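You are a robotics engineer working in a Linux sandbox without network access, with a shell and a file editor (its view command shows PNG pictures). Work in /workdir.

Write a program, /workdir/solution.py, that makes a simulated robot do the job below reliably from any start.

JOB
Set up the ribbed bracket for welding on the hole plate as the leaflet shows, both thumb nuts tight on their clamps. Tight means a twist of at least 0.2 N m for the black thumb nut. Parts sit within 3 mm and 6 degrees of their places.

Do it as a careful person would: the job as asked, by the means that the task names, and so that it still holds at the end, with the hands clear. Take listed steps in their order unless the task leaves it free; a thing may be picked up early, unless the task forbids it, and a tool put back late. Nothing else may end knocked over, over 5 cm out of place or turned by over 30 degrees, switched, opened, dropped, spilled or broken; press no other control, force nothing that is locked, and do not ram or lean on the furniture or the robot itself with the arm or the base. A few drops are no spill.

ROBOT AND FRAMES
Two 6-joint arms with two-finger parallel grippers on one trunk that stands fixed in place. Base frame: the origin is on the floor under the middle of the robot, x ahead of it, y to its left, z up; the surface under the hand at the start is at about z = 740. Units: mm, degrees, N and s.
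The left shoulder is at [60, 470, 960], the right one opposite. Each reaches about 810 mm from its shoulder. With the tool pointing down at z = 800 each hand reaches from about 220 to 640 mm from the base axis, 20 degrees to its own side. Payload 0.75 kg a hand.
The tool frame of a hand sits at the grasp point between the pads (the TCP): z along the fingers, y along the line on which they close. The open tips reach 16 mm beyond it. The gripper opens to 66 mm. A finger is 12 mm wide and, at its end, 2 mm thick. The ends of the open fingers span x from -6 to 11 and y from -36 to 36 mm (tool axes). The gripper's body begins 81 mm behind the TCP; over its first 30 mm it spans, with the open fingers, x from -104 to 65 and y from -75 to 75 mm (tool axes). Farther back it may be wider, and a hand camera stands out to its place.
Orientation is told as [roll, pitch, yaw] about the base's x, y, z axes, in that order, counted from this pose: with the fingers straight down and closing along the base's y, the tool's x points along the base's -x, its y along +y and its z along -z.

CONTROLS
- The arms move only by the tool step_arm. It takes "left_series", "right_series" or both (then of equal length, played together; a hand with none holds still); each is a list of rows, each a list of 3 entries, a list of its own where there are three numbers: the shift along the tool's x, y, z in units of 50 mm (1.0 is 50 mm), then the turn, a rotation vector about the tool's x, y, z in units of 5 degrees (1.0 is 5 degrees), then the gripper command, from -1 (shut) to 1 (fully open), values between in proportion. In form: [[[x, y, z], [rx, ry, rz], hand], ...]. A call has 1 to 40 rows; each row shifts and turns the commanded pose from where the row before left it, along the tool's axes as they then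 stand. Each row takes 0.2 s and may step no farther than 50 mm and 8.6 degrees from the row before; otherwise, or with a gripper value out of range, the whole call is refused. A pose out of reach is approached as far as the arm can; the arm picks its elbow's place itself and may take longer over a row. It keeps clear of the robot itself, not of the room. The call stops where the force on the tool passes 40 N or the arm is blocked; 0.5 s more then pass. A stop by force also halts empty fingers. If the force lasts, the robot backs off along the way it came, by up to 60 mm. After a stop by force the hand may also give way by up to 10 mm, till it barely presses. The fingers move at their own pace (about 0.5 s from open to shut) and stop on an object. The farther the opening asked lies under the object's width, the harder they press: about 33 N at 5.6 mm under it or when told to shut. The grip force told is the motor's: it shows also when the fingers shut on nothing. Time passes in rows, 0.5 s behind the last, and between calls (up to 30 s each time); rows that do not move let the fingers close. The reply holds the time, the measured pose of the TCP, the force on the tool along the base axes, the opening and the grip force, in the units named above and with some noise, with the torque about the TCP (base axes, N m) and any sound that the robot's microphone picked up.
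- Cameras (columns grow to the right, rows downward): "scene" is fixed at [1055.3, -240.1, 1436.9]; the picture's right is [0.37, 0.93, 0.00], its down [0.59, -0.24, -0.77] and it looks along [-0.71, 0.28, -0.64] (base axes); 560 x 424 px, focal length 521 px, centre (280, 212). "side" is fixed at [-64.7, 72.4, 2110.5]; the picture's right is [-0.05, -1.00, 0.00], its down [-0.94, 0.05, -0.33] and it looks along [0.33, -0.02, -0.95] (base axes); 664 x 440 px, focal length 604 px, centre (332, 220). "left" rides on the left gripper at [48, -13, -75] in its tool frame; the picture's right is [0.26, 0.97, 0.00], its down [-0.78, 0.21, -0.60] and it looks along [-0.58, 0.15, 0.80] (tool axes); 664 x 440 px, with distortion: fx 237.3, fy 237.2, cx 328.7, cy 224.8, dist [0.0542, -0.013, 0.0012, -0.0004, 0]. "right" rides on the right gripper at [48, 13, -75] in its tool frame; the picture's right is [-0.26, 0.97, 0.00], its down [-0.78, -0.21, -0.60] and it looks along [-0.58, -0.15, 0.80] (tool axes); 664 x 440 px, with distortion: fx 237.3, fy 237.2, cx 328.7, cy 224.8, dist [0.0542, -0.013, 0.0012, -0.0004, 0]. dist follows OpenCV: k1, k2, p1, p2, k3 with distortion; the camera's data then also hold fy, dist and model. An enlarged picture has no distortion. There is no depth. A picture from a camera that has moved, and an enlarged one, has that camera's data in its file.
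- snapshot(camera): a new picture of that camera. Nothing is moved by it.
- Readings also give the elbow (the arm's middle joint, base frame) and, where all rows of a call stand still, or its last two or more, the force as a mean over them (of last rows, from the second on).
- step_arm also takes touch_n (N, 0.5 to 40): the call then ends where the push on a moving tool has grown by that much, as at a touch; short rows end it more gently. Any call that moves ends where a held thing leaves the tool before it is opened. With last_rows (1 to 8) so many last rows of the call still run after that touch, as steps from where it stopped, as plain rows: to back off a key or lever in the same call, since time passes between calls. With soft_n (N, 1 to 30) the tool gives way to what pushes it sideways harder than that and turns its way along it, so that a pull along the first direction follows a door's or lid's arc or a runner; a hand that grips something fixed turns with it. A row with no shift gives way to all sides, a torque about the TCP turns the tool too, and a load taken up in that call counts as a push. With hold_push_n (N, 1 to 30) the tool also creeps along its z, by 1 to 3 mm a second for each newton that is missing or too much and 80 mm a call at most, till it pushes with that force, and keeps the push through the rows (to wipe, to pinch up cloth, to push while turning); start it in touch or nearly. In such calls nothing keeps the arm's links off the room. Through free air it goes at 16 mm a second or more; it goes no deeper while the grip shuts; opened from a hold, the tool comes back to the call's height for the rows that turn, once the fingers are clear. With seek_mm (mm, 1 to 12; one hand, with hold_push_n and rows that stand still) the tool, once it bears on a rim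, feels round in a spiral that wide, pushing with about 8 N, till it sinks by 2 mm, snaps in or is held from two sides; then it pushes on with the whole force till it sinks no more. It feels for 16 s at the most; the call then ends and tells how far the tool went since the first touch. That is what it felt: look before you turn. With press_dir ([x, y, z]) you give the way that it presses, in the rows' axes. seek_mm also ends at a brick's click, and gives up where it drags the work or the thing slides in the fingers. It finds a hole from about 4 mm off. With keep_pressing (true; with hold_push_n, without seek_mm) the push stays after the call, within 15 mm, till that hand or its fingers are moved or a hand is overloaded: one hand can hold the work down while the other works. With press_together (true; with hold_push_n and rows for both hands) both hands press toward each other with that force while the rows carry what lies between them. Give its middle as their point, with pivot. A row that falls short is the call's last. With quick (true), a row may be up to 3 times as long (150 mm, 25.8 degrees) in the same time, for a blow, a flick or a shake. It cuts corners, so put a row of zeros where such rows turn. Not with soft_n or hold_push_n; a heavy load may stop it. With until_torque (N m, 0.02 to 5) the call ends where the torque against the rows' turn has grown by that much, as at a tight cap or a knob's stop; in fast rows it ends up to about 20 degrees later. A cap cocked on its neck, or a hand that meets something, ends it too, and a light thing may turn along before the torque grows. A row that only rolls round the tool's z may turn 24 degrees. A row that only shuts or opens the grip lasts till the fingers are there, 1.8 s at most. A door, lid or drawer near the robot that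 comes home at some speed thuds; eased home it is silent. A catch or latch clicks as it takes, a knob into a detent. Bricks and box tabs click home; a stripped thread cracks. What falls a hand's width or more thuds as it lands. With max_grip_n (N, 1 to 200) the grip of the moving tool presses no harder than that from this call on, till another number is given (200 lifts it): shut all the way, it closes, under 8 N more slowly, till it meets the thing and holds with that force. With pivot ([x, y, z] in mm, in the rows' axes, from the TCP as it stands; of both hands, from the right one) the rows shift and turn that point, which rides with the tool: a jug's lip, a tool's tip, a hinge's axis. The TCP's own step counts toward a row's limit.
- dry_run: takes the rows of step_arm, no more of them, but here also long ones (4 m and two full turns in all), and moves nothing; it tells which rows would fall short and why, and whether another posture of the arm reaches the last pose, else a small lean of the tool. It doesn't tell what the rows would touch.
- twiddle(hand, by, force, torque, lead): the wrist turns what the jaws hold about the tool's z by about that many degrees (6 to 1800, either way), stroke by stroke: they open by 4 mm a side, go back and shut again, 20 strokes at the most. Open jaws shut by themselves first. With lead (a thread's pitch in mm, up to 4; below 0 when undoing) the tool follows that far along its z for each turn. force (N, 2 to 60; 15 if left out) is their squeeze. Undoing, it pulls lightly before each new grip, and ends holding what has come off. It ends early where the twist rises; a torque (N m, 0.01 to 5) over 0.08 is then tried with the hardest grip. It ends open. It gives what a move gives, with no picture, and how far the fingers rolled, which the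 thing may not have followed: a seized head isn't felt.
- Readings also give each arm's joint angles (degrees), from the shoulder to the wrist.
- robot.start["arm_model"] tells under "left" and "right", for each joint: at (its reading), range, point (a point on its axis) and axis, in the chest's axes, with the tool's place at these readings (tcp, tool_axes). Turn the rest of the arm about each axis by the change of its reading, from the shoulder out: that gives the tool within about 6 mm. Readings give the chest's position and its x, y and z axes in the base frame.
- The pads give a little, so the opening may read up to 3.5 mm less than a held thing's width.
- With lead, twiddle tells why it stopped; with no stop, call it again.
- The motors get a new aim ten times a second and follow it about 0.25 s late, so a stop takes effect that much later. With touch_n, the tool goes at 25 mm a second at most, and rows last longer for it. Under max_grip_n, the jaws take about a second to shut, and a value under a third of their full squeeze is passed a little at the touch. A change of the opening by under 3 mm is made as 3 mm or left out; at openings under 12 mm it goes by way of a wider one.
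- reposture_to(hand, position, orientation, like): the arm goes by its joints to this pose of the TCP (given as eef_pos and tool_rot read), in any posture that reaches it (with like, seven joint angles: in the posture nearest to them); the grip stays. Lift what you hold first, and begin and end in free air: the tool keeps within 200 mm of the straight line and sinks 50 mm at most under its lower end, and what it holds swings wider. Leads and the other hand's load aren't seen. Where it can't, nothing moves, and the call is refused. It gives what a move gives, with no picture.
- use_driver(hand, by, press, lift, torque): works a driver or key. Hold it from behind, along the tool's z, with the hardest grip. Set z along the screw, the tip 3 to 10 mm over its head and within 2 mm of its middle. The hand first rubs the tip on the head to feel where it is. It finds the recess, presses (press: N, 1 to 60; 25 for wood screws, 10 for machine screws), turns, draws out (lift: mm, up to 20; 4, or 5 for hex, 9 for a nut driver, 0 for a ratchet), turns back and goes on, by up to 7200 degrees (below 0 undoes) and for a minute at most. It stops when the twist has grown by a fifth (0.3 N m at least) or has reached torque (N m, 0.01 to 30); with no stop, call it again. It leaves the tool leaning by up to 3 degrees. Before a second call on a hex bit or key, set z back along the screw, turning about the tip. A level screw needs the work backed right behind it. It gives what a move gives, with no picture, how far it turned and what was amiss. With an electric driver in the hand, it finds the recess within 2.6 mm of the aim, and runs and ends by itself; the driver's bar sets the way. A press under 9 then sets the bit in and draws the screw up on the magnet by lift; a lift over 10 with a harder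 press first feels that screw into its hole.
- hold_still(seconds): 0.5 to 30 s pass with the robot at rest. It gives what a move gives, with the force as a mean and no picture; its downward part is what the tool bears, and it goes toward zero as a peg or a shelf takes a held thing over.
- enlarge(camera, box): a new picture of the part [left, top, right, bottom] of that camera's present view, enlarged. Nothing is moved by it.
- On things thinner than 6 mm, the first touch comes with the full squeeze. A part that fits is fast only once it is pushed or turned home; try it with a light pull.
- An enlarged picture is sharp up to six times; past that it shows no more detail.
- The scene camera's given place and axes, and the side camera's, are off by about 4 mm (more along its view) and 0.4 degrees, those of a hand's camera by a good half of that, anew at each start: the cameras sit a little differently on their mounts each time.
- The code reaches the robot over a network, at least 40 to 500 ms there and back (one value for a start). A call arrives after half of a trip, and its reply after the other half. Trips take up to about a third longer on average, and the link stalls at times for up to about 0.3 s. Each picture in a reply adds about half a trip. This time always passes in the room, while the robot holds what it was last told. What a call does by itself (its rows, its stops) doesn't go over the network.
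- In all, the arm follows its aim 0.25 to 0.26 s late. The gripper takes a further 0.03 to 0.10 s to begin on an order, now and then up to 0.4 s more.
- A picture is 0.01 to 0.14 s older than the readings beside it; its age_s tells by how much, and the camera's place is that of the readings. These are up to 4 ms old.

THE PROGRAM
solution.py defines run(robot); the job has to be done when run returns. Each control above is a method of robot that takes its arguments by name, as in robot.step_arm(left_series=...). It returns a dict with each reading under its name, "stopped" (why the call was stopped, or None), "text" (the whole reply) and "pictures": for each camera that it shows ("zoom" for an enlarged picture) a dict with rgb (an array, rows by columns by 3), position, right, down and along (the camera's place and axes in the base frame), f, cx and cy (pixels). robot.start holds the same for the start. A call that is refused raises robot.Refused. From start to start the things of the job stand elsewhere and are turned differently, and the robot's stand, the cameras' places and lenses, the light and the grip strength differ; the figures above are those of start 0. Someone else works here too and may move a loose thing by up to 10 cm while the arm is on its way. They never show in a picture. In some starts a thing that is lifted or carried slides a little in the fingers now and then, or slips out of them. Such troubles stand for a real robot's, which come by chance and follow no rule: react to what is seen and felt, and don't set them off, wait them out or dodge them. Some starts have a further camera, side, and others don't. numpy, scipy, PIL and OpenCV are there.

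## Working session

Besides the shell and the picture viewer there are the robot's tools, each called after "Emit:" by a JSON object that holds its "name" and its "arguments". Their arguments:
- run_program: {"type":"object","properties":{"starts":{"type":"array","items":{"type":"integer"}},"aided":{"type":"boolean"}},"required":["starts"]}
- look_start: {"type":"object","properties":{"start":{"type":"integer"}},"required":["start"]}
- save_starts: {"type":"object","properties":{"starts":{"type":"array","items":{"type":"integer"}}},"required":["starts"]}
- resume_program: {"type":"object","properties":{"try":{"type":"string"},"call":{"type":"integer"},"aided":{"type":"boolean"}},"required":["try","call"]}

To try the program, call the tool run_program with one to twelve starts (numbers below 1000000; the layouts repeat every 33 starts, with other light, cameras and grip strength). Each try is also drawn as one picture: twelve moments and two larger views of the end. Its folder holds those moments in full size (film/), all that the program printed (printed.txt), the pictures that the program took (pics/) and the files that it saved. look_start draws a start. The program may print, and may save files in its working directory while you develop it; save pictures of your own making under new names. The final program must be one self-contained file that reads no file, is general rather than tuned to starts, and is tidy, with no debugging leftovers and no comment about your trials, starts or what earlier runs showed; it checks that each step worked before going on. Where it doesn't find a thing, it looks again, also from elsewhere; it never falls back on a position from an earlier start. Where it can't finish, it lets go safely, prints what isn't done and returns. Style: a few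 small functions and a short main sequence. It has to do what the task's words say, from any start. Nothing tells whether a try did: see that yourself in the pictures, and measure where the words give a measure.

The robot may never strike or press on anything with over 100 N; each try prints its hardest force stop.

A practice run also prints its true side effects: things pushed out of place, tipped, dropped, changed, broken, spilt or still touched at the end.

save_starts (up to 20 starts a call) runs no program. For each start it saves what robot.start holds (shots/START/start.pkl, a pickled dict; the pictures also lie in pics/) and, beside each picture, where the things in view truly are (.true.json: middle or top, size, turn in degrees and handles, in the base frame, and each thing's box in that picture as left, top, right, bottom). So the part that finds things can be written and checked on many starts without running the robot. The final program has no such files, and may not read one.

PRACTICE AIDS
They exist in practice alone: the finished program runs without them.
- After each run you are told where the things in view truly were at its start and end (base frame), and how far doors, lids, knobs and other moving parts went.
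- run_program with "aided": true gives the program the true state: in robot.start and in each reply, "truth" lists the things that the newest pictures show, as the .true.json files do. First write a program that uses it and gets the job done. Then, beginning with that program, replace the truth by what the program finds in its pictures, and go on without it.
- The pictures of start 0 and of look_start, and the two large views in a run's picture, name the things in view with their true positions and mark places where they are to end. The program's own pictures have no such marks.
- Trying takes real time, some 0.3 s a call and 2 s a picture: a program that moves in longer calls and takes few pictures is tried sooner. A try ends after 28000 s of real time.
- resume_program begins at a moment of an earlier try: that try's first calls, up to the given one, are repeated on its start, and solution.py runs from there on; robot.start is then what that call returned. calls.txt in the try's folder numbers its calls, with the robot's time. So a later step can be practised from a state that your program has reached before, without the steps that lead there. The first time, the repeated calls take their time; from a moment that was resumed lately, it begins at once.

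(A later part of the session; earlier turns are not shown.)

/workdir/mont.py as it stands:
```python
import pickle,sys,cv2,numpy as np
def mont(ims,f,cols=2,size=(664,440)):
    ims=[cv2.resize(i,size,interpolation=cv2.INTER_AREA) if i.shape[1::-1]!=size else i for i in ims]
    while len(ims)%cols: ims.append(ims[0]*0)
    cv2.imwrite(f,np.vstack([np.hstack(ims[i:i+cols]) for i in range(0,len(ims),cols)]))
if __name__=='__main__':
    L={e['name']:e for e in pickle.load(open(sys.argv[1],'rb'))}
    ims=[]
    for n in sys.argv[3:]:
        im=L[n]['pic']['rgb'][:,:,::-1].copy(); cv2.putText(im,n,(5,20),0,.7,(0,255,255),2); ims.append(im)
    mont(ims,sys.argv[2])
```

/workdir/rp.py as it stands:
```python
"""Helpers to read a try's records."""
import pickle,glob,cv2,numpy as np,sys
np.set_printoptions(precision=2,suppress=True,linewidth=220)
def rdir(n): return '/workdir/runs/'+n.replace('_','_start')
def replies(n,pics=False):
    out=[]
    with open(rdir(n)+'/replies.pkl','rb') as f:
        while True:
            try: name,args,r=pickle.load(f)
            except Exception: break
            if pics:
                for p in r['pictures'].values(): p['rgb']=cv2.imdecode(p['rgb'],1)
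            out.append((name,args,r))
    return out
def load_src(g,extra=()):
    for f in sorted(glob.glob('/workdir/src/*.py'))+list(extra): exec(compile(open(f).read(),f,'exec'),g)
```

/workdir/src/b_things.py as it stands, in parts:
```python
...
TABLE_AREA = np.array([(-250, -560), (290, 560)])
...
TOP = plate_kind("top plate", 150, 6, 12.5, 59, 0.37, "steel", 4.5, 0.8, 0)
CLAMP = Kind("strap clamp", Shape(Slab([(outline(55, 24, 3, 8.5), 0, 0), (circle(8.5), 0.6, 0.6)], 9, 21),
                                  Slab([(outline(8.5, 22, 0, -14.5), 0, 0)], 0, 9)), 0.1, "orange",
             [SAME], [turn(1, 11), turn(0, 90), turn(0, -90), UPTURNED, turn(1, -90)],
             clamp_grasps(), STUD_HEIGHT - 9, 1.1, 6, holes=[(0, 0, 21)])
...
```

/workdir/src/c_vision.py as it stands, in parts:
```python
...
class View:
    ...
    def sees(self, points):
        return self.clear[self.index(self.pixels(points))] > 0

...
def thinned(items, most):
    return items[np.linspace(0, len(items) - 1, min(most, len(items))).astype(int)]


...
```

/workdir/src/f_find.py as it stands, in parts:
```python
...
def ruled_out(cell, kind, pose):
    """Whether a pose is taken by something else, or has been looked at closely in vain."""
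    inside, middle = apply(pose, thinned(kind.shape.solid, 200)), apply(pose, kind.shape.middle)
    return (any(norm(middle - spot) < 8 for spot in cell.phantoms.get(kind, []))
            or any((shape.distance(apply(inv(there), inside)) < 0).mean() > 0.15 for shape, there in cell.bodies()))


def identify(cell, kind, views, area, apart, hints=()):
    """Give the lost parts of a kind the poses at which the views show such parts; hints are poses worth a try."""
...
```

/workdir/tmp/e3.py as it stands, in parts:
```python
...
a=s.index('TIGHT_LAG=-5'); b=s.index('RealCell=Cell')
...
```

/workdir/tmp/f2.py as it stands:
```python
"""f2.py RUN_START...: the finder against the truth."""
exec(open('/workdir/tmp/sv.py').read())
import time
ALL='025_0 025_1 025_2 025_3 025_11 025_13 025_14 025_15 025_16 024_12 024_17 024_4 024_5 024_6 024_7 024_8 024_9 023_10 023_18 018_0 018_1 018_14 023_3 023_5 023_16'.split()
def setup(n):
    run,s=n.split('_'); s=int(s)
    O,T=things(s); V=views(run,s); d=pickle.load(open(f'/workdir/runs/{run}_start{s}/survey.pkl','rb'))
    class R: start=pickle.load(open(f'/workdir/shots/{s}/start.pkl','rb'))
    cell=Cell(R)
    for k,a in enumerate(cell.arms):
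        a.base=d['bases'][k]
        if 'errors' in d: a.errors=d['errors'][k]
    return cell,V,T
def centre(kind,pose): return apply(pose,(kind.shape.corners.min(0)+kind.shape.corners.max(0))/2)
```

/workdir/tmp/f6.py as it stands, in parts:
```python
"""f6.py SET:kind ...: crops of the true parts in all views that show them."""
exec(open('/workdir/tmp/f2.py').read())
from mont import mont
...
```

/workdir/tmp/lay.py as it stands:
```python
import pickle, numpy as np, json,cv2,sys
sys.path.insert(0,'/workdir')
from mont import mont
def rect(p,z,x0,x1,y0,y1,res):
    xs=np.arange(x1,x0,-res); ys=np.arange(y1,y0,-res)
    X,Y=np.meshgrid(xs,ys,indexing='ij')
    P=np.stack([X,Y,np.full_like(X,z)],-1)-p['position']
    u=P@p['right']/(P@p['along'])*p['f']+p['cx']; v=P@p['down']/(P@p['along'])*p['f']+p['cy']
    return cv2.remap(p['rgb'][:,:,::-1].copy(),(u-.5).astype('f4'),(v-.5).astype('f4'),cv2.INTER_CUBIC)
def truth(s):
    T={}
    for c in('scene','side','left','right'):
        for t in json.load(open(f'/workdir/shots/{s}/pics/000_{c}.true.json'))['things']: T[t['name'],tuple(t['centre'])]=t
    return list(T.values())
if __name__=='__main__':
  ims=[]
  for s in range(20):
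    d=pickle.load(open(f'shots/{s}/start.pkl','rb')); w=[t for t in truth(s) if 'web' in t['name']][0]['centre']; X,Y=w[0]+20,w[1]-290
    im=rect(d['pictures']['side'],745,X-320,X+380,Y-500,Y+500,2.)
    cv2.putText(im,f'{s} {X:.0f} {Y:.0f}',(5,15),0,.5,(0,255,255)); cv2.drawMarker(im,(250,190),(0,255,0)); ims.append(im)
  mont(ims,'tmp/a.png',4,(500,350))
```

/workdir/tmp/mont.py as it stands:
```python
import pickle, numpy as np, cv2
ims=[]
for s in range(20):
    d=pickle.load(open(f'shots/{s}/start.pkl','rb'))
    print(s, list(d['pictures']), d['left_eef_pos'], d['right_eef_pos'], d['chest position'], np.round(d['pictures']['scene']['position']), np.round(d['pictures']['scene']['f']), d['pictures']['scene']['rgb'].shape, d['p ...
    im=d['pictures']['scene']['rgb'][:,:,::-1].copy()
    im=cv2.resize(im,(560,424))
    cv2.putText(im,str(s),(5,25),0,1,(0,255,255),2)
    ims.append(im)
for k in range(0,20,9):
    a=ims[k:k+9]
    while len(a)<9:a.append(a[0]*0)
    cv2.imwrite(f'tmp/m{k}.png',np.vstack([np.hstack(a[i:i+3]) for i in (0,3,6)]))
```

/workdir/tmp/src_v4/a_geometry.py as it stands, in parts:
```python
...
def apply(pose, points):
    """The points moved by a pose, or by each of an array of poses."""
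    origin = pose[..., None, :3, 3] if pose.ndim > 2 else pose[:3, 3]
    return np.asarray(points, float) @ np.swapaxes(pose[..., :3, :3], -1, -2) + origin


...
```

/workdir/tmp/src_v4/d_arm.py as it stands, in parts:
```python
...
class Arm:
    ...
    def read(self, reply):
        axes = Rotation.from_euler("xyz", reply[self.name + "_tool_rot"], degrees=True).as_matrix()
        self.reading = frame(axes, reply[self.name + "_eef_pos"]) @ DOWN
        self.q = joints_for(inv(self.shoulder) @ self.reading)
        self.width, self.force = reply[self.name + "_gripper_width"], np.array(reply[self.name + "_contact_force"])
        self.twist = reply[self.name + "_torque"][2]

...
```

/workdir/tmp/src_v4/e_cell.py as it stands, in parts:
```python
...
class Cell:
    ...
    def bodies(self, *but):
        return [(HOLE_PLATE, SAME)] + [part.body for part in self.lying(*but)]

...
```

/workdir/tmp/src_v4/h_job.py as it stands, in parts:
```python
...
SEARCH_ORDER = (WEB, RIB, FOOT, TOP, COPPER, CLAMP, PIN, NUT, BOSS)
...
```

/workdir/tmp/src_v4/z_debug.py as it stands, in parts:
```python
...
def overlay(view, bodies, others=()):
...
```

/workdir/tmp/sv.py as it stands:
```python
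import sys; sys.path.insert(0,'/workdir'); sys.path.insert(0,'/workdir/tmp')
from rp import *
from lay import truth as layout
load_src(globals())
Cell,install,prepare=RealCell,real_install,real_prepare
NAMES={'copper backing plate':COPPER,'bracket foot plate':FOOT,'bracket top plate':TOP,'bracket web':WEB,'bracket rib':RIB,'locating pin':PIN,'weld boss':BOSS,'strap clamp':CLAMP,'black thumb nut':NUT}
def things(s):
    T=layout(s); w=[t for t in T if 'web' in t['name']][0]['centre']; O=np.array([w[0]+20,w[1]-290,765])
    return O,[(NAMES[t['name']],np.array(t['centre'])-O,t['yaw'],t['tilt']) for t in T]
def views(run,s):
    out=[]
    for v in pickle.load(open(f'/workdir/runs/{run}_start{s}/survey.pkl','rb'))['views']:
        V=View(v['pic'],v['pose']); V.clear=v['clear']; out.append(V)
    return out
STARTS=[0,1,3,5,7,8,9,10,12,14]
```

View /workdir/tmp/a.png

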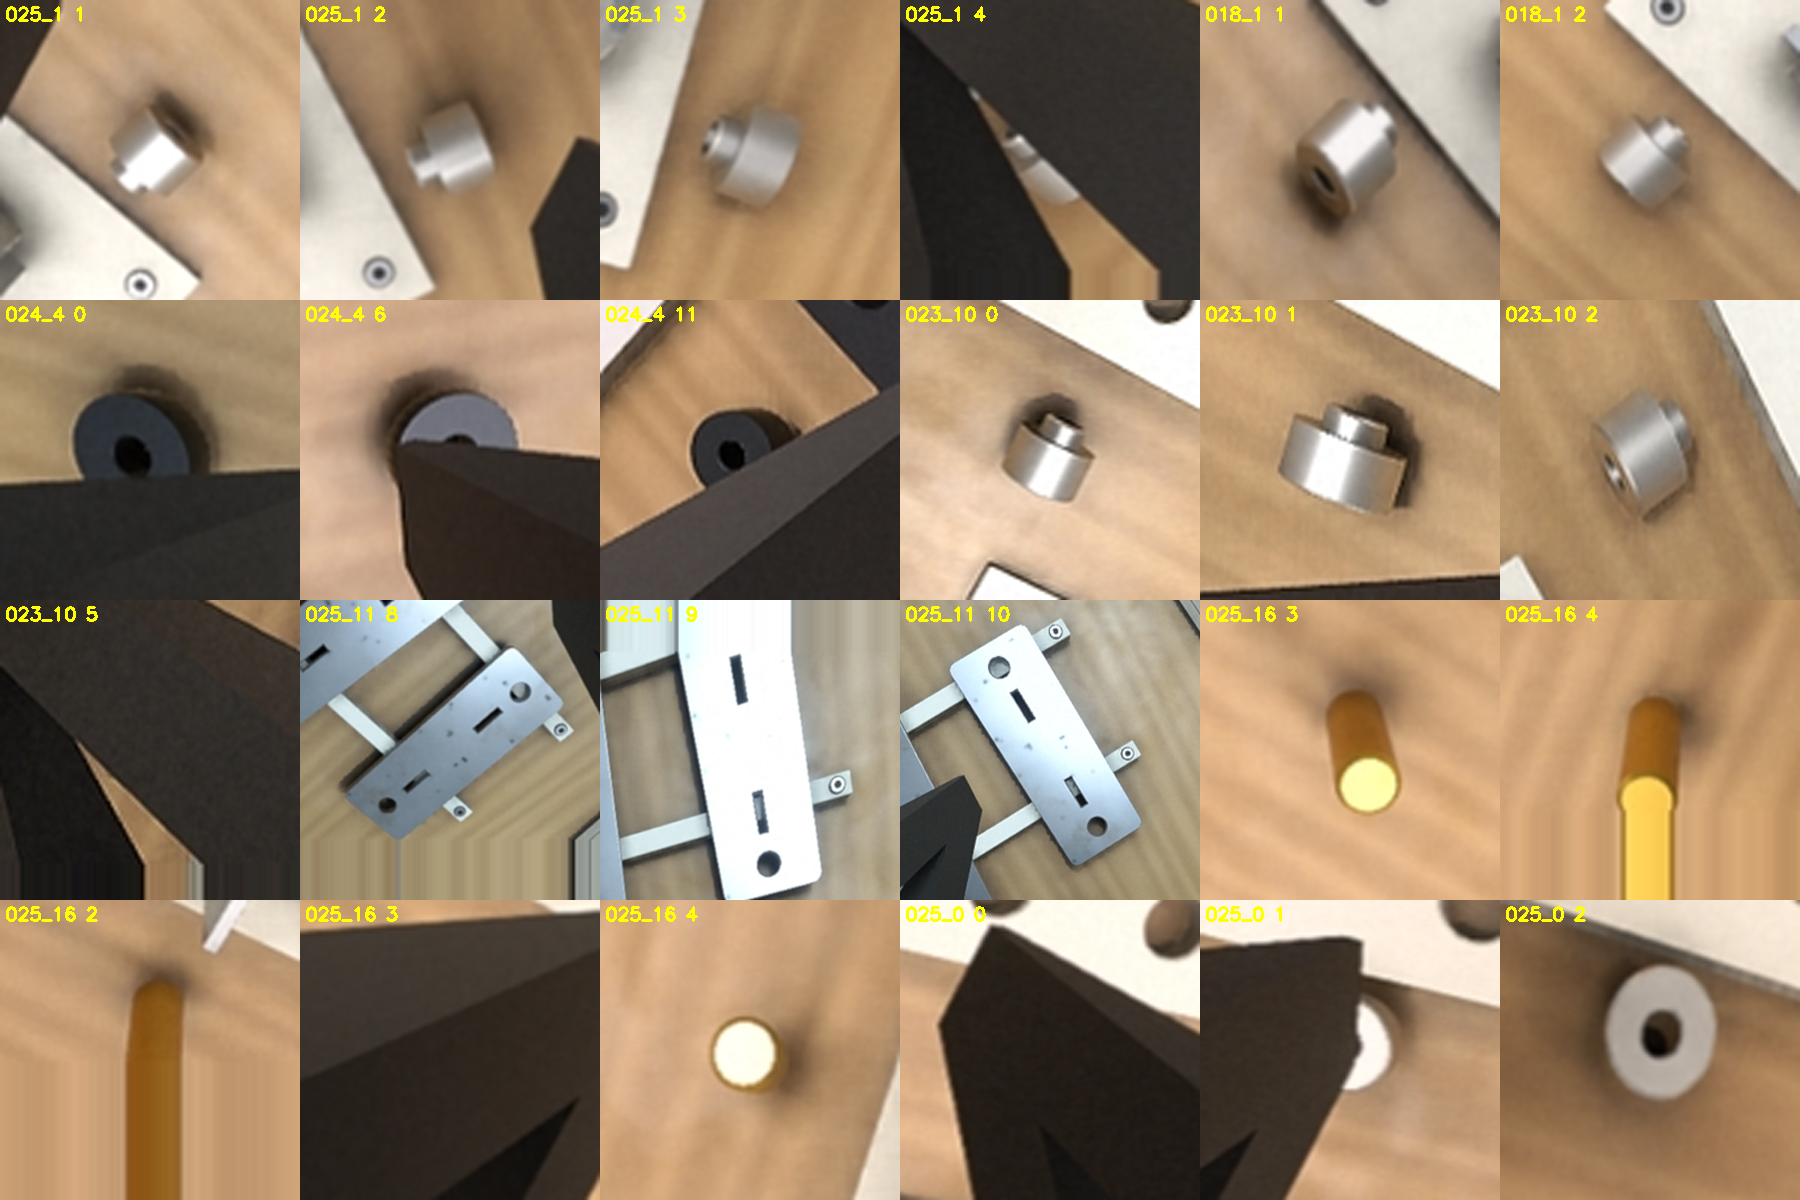

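```bash
cd /workdir && export OMP_NUM_THREADS=1; cat > tmp/f7.py <<'EOF'
exec(open('/workdir/tmp/f2.py').read())
from mont import mont
cell,V,T=setup(sys.argv[1]); K=[k for k in SEARCH_ORDER if sys.argv[2] in k.name][0]
rj=judge; res=[]
def judge(views,kind,pose,others):
    r=rj(views,kind,pose,others)
    if kind is K: res.append(r)
    return r
def note(*a):pass
for kind in SEARCH_ORDER:
    identify(cell,kind,V,TABLE_AREA,True)
    if kind is K: break
ims=[]
for sc,pose in sorted(res,key=lambda r:-r[0])[:int(sys.argv[3])]:
    c=centre(K,pose); print(round(sc,2),c,pose[:3,0],pose[:3,2])
    for i,v in enumerate(V):
        s=v.sees(apply(pose,thinned(K.shape.solid,80))).mean()
        if s>.3:
            im=overlay(v,[(K.shape,pose)]); cv2.putText(im,f'{sc:.2f} v{i} {s:.2f}',(5,20),0,.6,(0,255,255),2); ims.append(im)
mont(ims[:12],'/workdir/tmp/a.png',3,(600,400))
EOF
python3 tmp/f7.py 025_11 top 3; python3 - <<'EOF'
exec(open('/workdir/tmp/sv.py').read())
P=[]
for s in range(20):
    for k,c,y,t in things(s)[1]:
        P.append(c)
        if t and k not in(CLAMP,) or k is CLAMP and t!=11: print(s,k.name,c,y,t)
P=np.array(P); print(P.min(0),P.max(0))
EOF
```

```text
0.64 [  82.92 -327.05  -12.37] [0. 1. 0.] [-0.01 -0.    1.  ]
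0.63 [  82.91 -327.06  -12.35] [0. 1. 0.] [-0.01 -0.    1.  ]
0.63 [  82.91 -326.98  -12.34] [ 0.01  1.   -0.01] [-0.    0.01  1.  ]
1 weld boss [-69. 356. -14.] 86.0 90
3 top plate [ 102. -254.  -13.] -96.0 7
4 strap clamp [-69. 192. -16.] -121.0 5
5 strap clamp [-117.   95.  -14.] -117.0 2
7 strap clamp [-184.  195.  -14.] 134.0 1
9 strap clamp [-101.  245.  -14.] 50.0 1
10 top plate [  73. -251.  -13.] -91.0 7
10 weld boss [-88. 188. -14.] -87.0 90
11 strap clamp [-119.    4.  -14.] -109.0 0
12 top plate [  87. -239.  -14.] -95.0 6
13 top plate [ 120. -253.  -13.] -86.0 7
14 top plate [ 123. -239.  -14.] -90.0 6
16 top plate [  71. -253.  -13.] -92.0 7
17 strap clamp [-172.  254.  -14.] -159.0 1
18 top plate [  91. -244.  -14.] -100.0 6
18 strap clamp [-67. 289. -16.] -170.0 5
19 top plate [ 101. -236.  -14.] -90.0 6
[-230. -416.  -22.] [224. 466.  10.]
```

View /workdir/tmp/a.png

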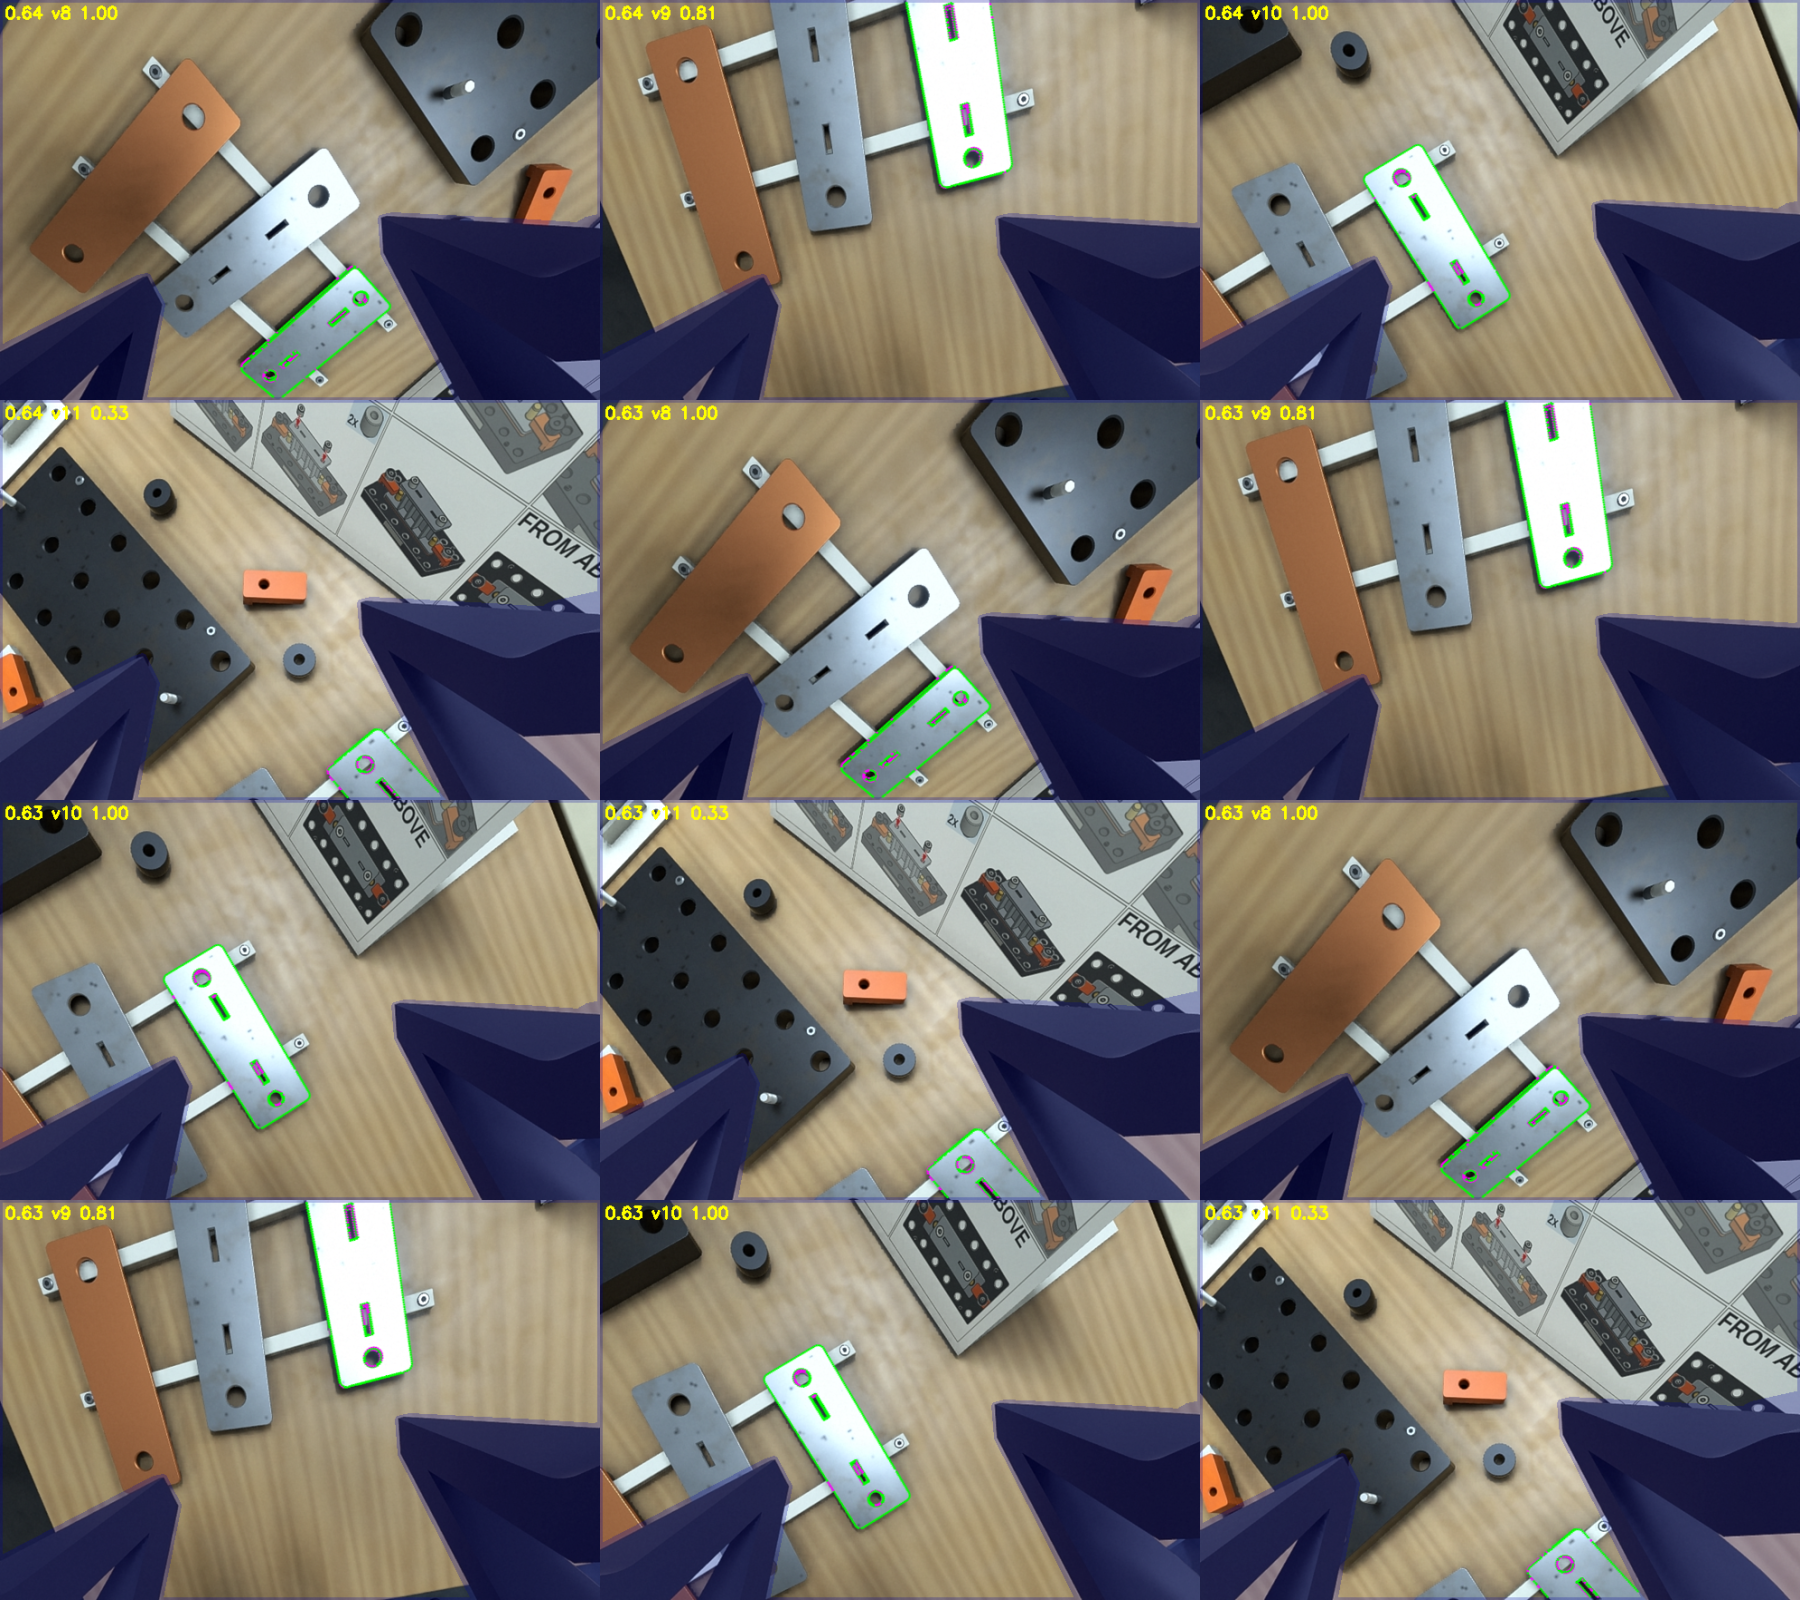

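```bash
cd /workdir && export OMP_NUM_THREADS=1; cat > tmp/f8.py <<'EOF'
exec(open('/workdir/tmp/f2.py').read())
from mont import mont
n=sys.argv[1]; K=[k for k in SEARCH_ORDER if sys.argv[2] in k.name][0]
rj=judge; ims=[]
def note(*a):pass
def judge(views,kind,pose,others):
    r=rj(views,kind,pose,others)
    if kind is K: res.append(r)
    return r
for seed in range(int(sys.argv[3])):
    cell,V0,T=setup(n); V=V0 if not seed else V; res=[]
    for kind in SEARCH_ORDER[2:]:
        identify(cell,kind,V,TABLE_AREA,True)
        if kind is K: break
    tr=np.array([c for k,c,_,_ in T if k is K])
    for sc,pose in res:
        c=centre(K,pose)
        if sc>float(sys.argv[4]) and norm(tr-c,axis=1).min()>15:
            print(seed,round(sc,2),c,pose[:3,0],pose[:3,2],ruled_out(cell,K,pose))
            for i,v in enumerate(V):
                s=v.sees(apply(pose,thinned(K.shape.solid,80))).mean()
                if s>.55:
                    im=overlay(v,[(K.shape,pose)]); cv2.putText(im,f'{sc:.2f} v{i} {s:.2f}',(5,20),0,.6,(0,255,255),2); ims.append(im)
if ims: mont(ims[:6],'/workdir/tmp/a.png',3,(600,400))
EOF
python3 tmp/f8.py 025_11 top 8 .45
```

```text
(no output)
```

View /workdir/tmp/a.png

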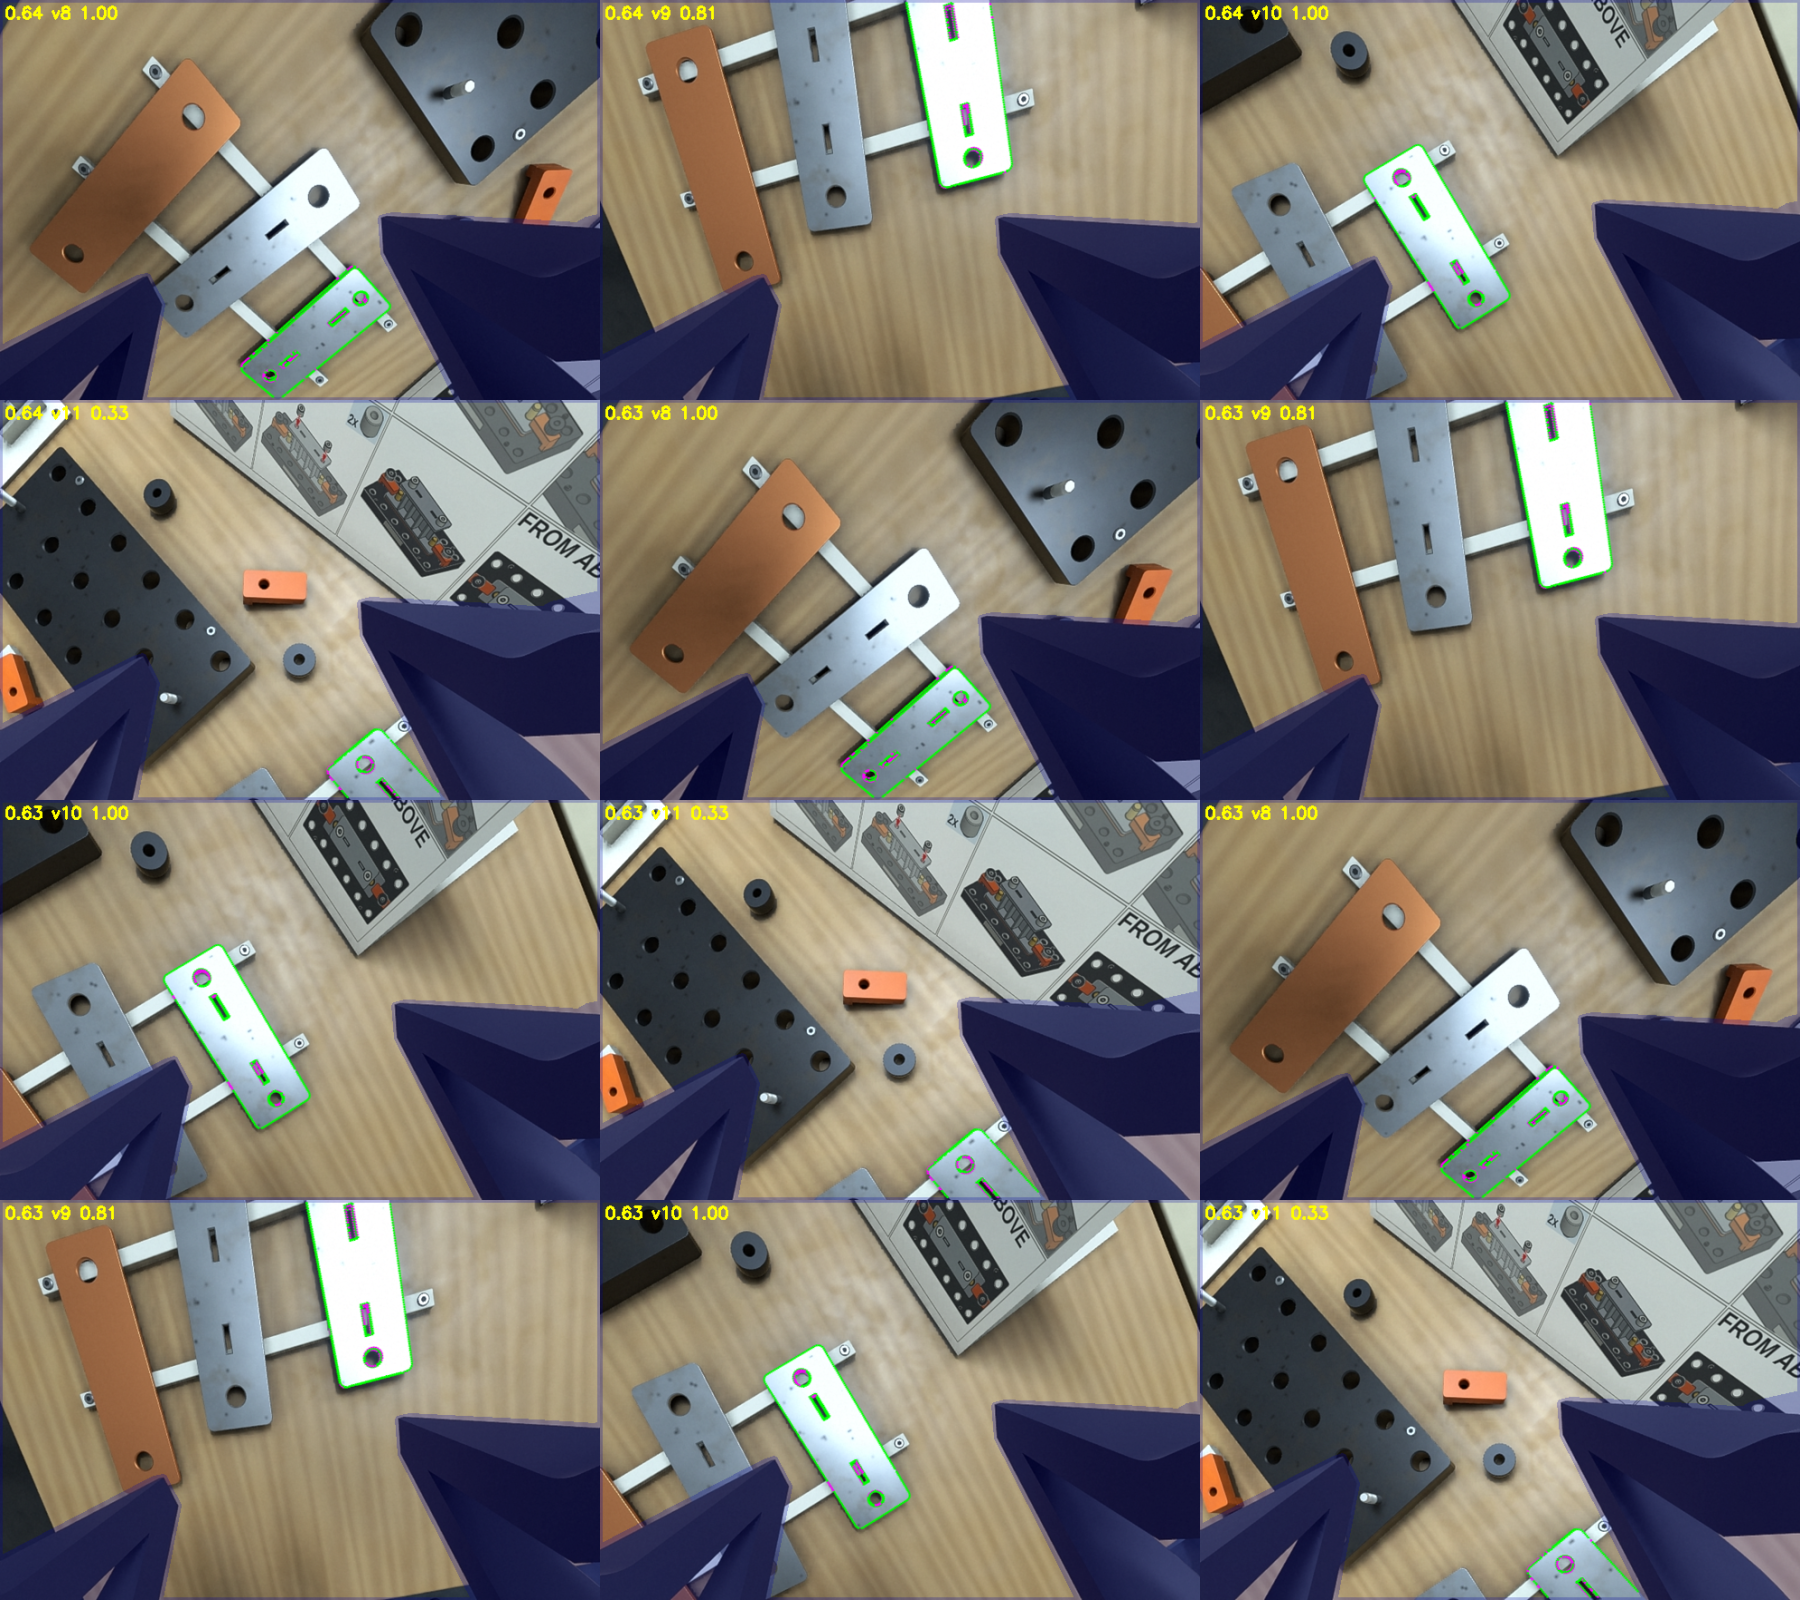

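```bash
cd /workdir && export OMP_NUM_THREADS=1; cat > tmp/f9.py <<'EOF'
s=open('/workdir/tmp/f5.py').read()
exec(s)
from mont import mont
p=[p for p in cell.parts if p.kind is TOP][0]; print(p.pose); ims=[]
for i,v in enumerate(V):
    s=v.sees(apply(p.pose,thinned(TOP.shape.solid,80))).mean()
    if s>.3:
        im=overlay(v,[p.body],cell.bodies(p)); cv2.putText(im,f'v{i} {s:.2f}',(5,20),0,.6,(0,255,255),2); ims.append(im)
mont(ims[:4],'/workdir/tmp/a.png',2,(600,400))
EOF
python3 tmp/f9.py 025_0 025_2 025_11
```

```text
025_0 18s web .42/.00 rib .42/.00 foot .72/.20 top .67/.16 copp .77/.29 clam .66/.27 pin .67/.00 nut .71/.29 boss* .42/.26
025_2 17s web .42/.00 rib .47/.00 foot .78/.38 top .82/.47 copp .83/.47 clam .74/.18 pin .73/.00 nut .75/.27 boss .57/.04
025_11 17s web .40/.00 rib .50/.00 foot .67/.22 top BAD[(.64, 168.79, 1.0)]/.64 copp .77/.37 clam .78/.00 pin .82/.11 nut .70/.23 boss .48/.26
[[  -0.1    -1.     -0.01  228.18]
 [   1.     -0.1     0.02 -240.94]
 [  -0.02   -0.      1.    -13.67]
 [   0.      0.      0.      1.  ]]
```

View /workdir/tmp/a.png

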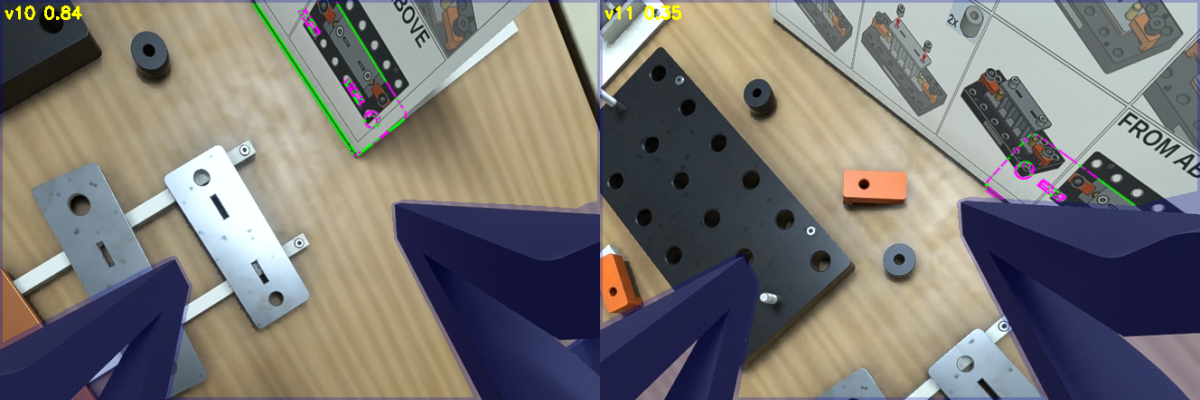

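```bash
cd /workdir && export OMP_NUM_THREADS=1; ls -la runs/*/fits.pkl; cat tmp/h1.py | head -40; (time python3 tmp/harvest.py 025_0 025_1 025_2 025_3 025_11 > tmp/o1.txt 2>&1 &) ; time python3 tmp/harvest.py 025_13 025_14 025_15 025_16; cat tmp/o1.txt
```

```text
-rw-r--r-- 1 agent agent 31013123 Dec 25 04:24 runs/024_start12/fits.pkl
-rw-r--r-- 1 agent agent 13217677 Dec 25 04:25 runs/024_start17/fits.pkl
-rw-r--r-- 1 agent agent 13553578 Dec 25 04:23 runs/024_start4/fits.pkl
-rw-r--r-- 1 agent agent  7647924 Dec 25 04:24 runs/024_start5/fits.pkl
-rw-r--r-- 1 agent agent 47997470 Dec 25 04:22 runs/024_start6/fits.pkl
-rw-r--r-- 1 agent agent  8569305 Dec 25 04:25 runs/024_start7/fits.pkl
-rw-r--r-- 1 agent agent 41421722 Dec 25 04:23 runs/024_start8/fits.pkl
-rw-r--r-- 1 agent agent 71270886 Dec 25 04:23 runs/024_start9/fits.pkl
exec(open('/workdir/tmp/sv.py').read())
KN={k.name:k for k,_ in LEAFLET}
def boxmid(kind): return (kind.shape.corners.min(0)+kind.shape.corners.max(0))/2
def load(n):
    F=pickle.load(open(rdir(n)+'/fits.pkl','rb')); O,_=things(int(n.split('_')[1]))
    for f in F:
        k=f['kind']=KN[f['name']]; f['pose']=f['motion']@f['prior']; c=apply(f['pose'],boxmid(k))
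        ts=[t for t in f['truth'] if NAMES.get(t['name']) is k]
        t=min(ts,key=lambda t:norm(np.array(t['centre'])-O-c)) if ts else None
        f['tc']=None if t is None else np.array(t['centre'])-O; f['tt']=t and t['tilt']; f['tz']=t and np.array(t['foot_top_z'])-765; f['c']=c
    return F
if __name__=='__main__':
  for n in sys.argv[2:]:
    print('==',n)
    for f in load(n):
        if f['what']=='held' and f['tc'] is not None and sys.argv[1] in f['name']:
            print(f"{f['n']:3d} {f['name'][:6]} s{f['score']:.2f} z{f['tc'][2]:4.0f} true-in-tool",apply(inv(f['tool']),f['tc']).round(1),'tilt',f['tt'],f"est {angle(f['pose'][:3,2],UP):.1f}",'err(tool)',(f['tool'][:3,:3].T@(f['c']-f['tc'])).round(1))
025_13 681 682 171
Stopped, as a strap clamp could not be fitted: the strap clamp is not where it was seen. Not fitted: strap clamp, thumb nut, thumb nut, web, rib, rib, rib, rib, top plate, weld boss, weld boss
025_14 282 926 65
025_15 735 736 211
025_16 688 689 202
real	7m6.492s
user	6m32.009s
sys	0m3.868s
```

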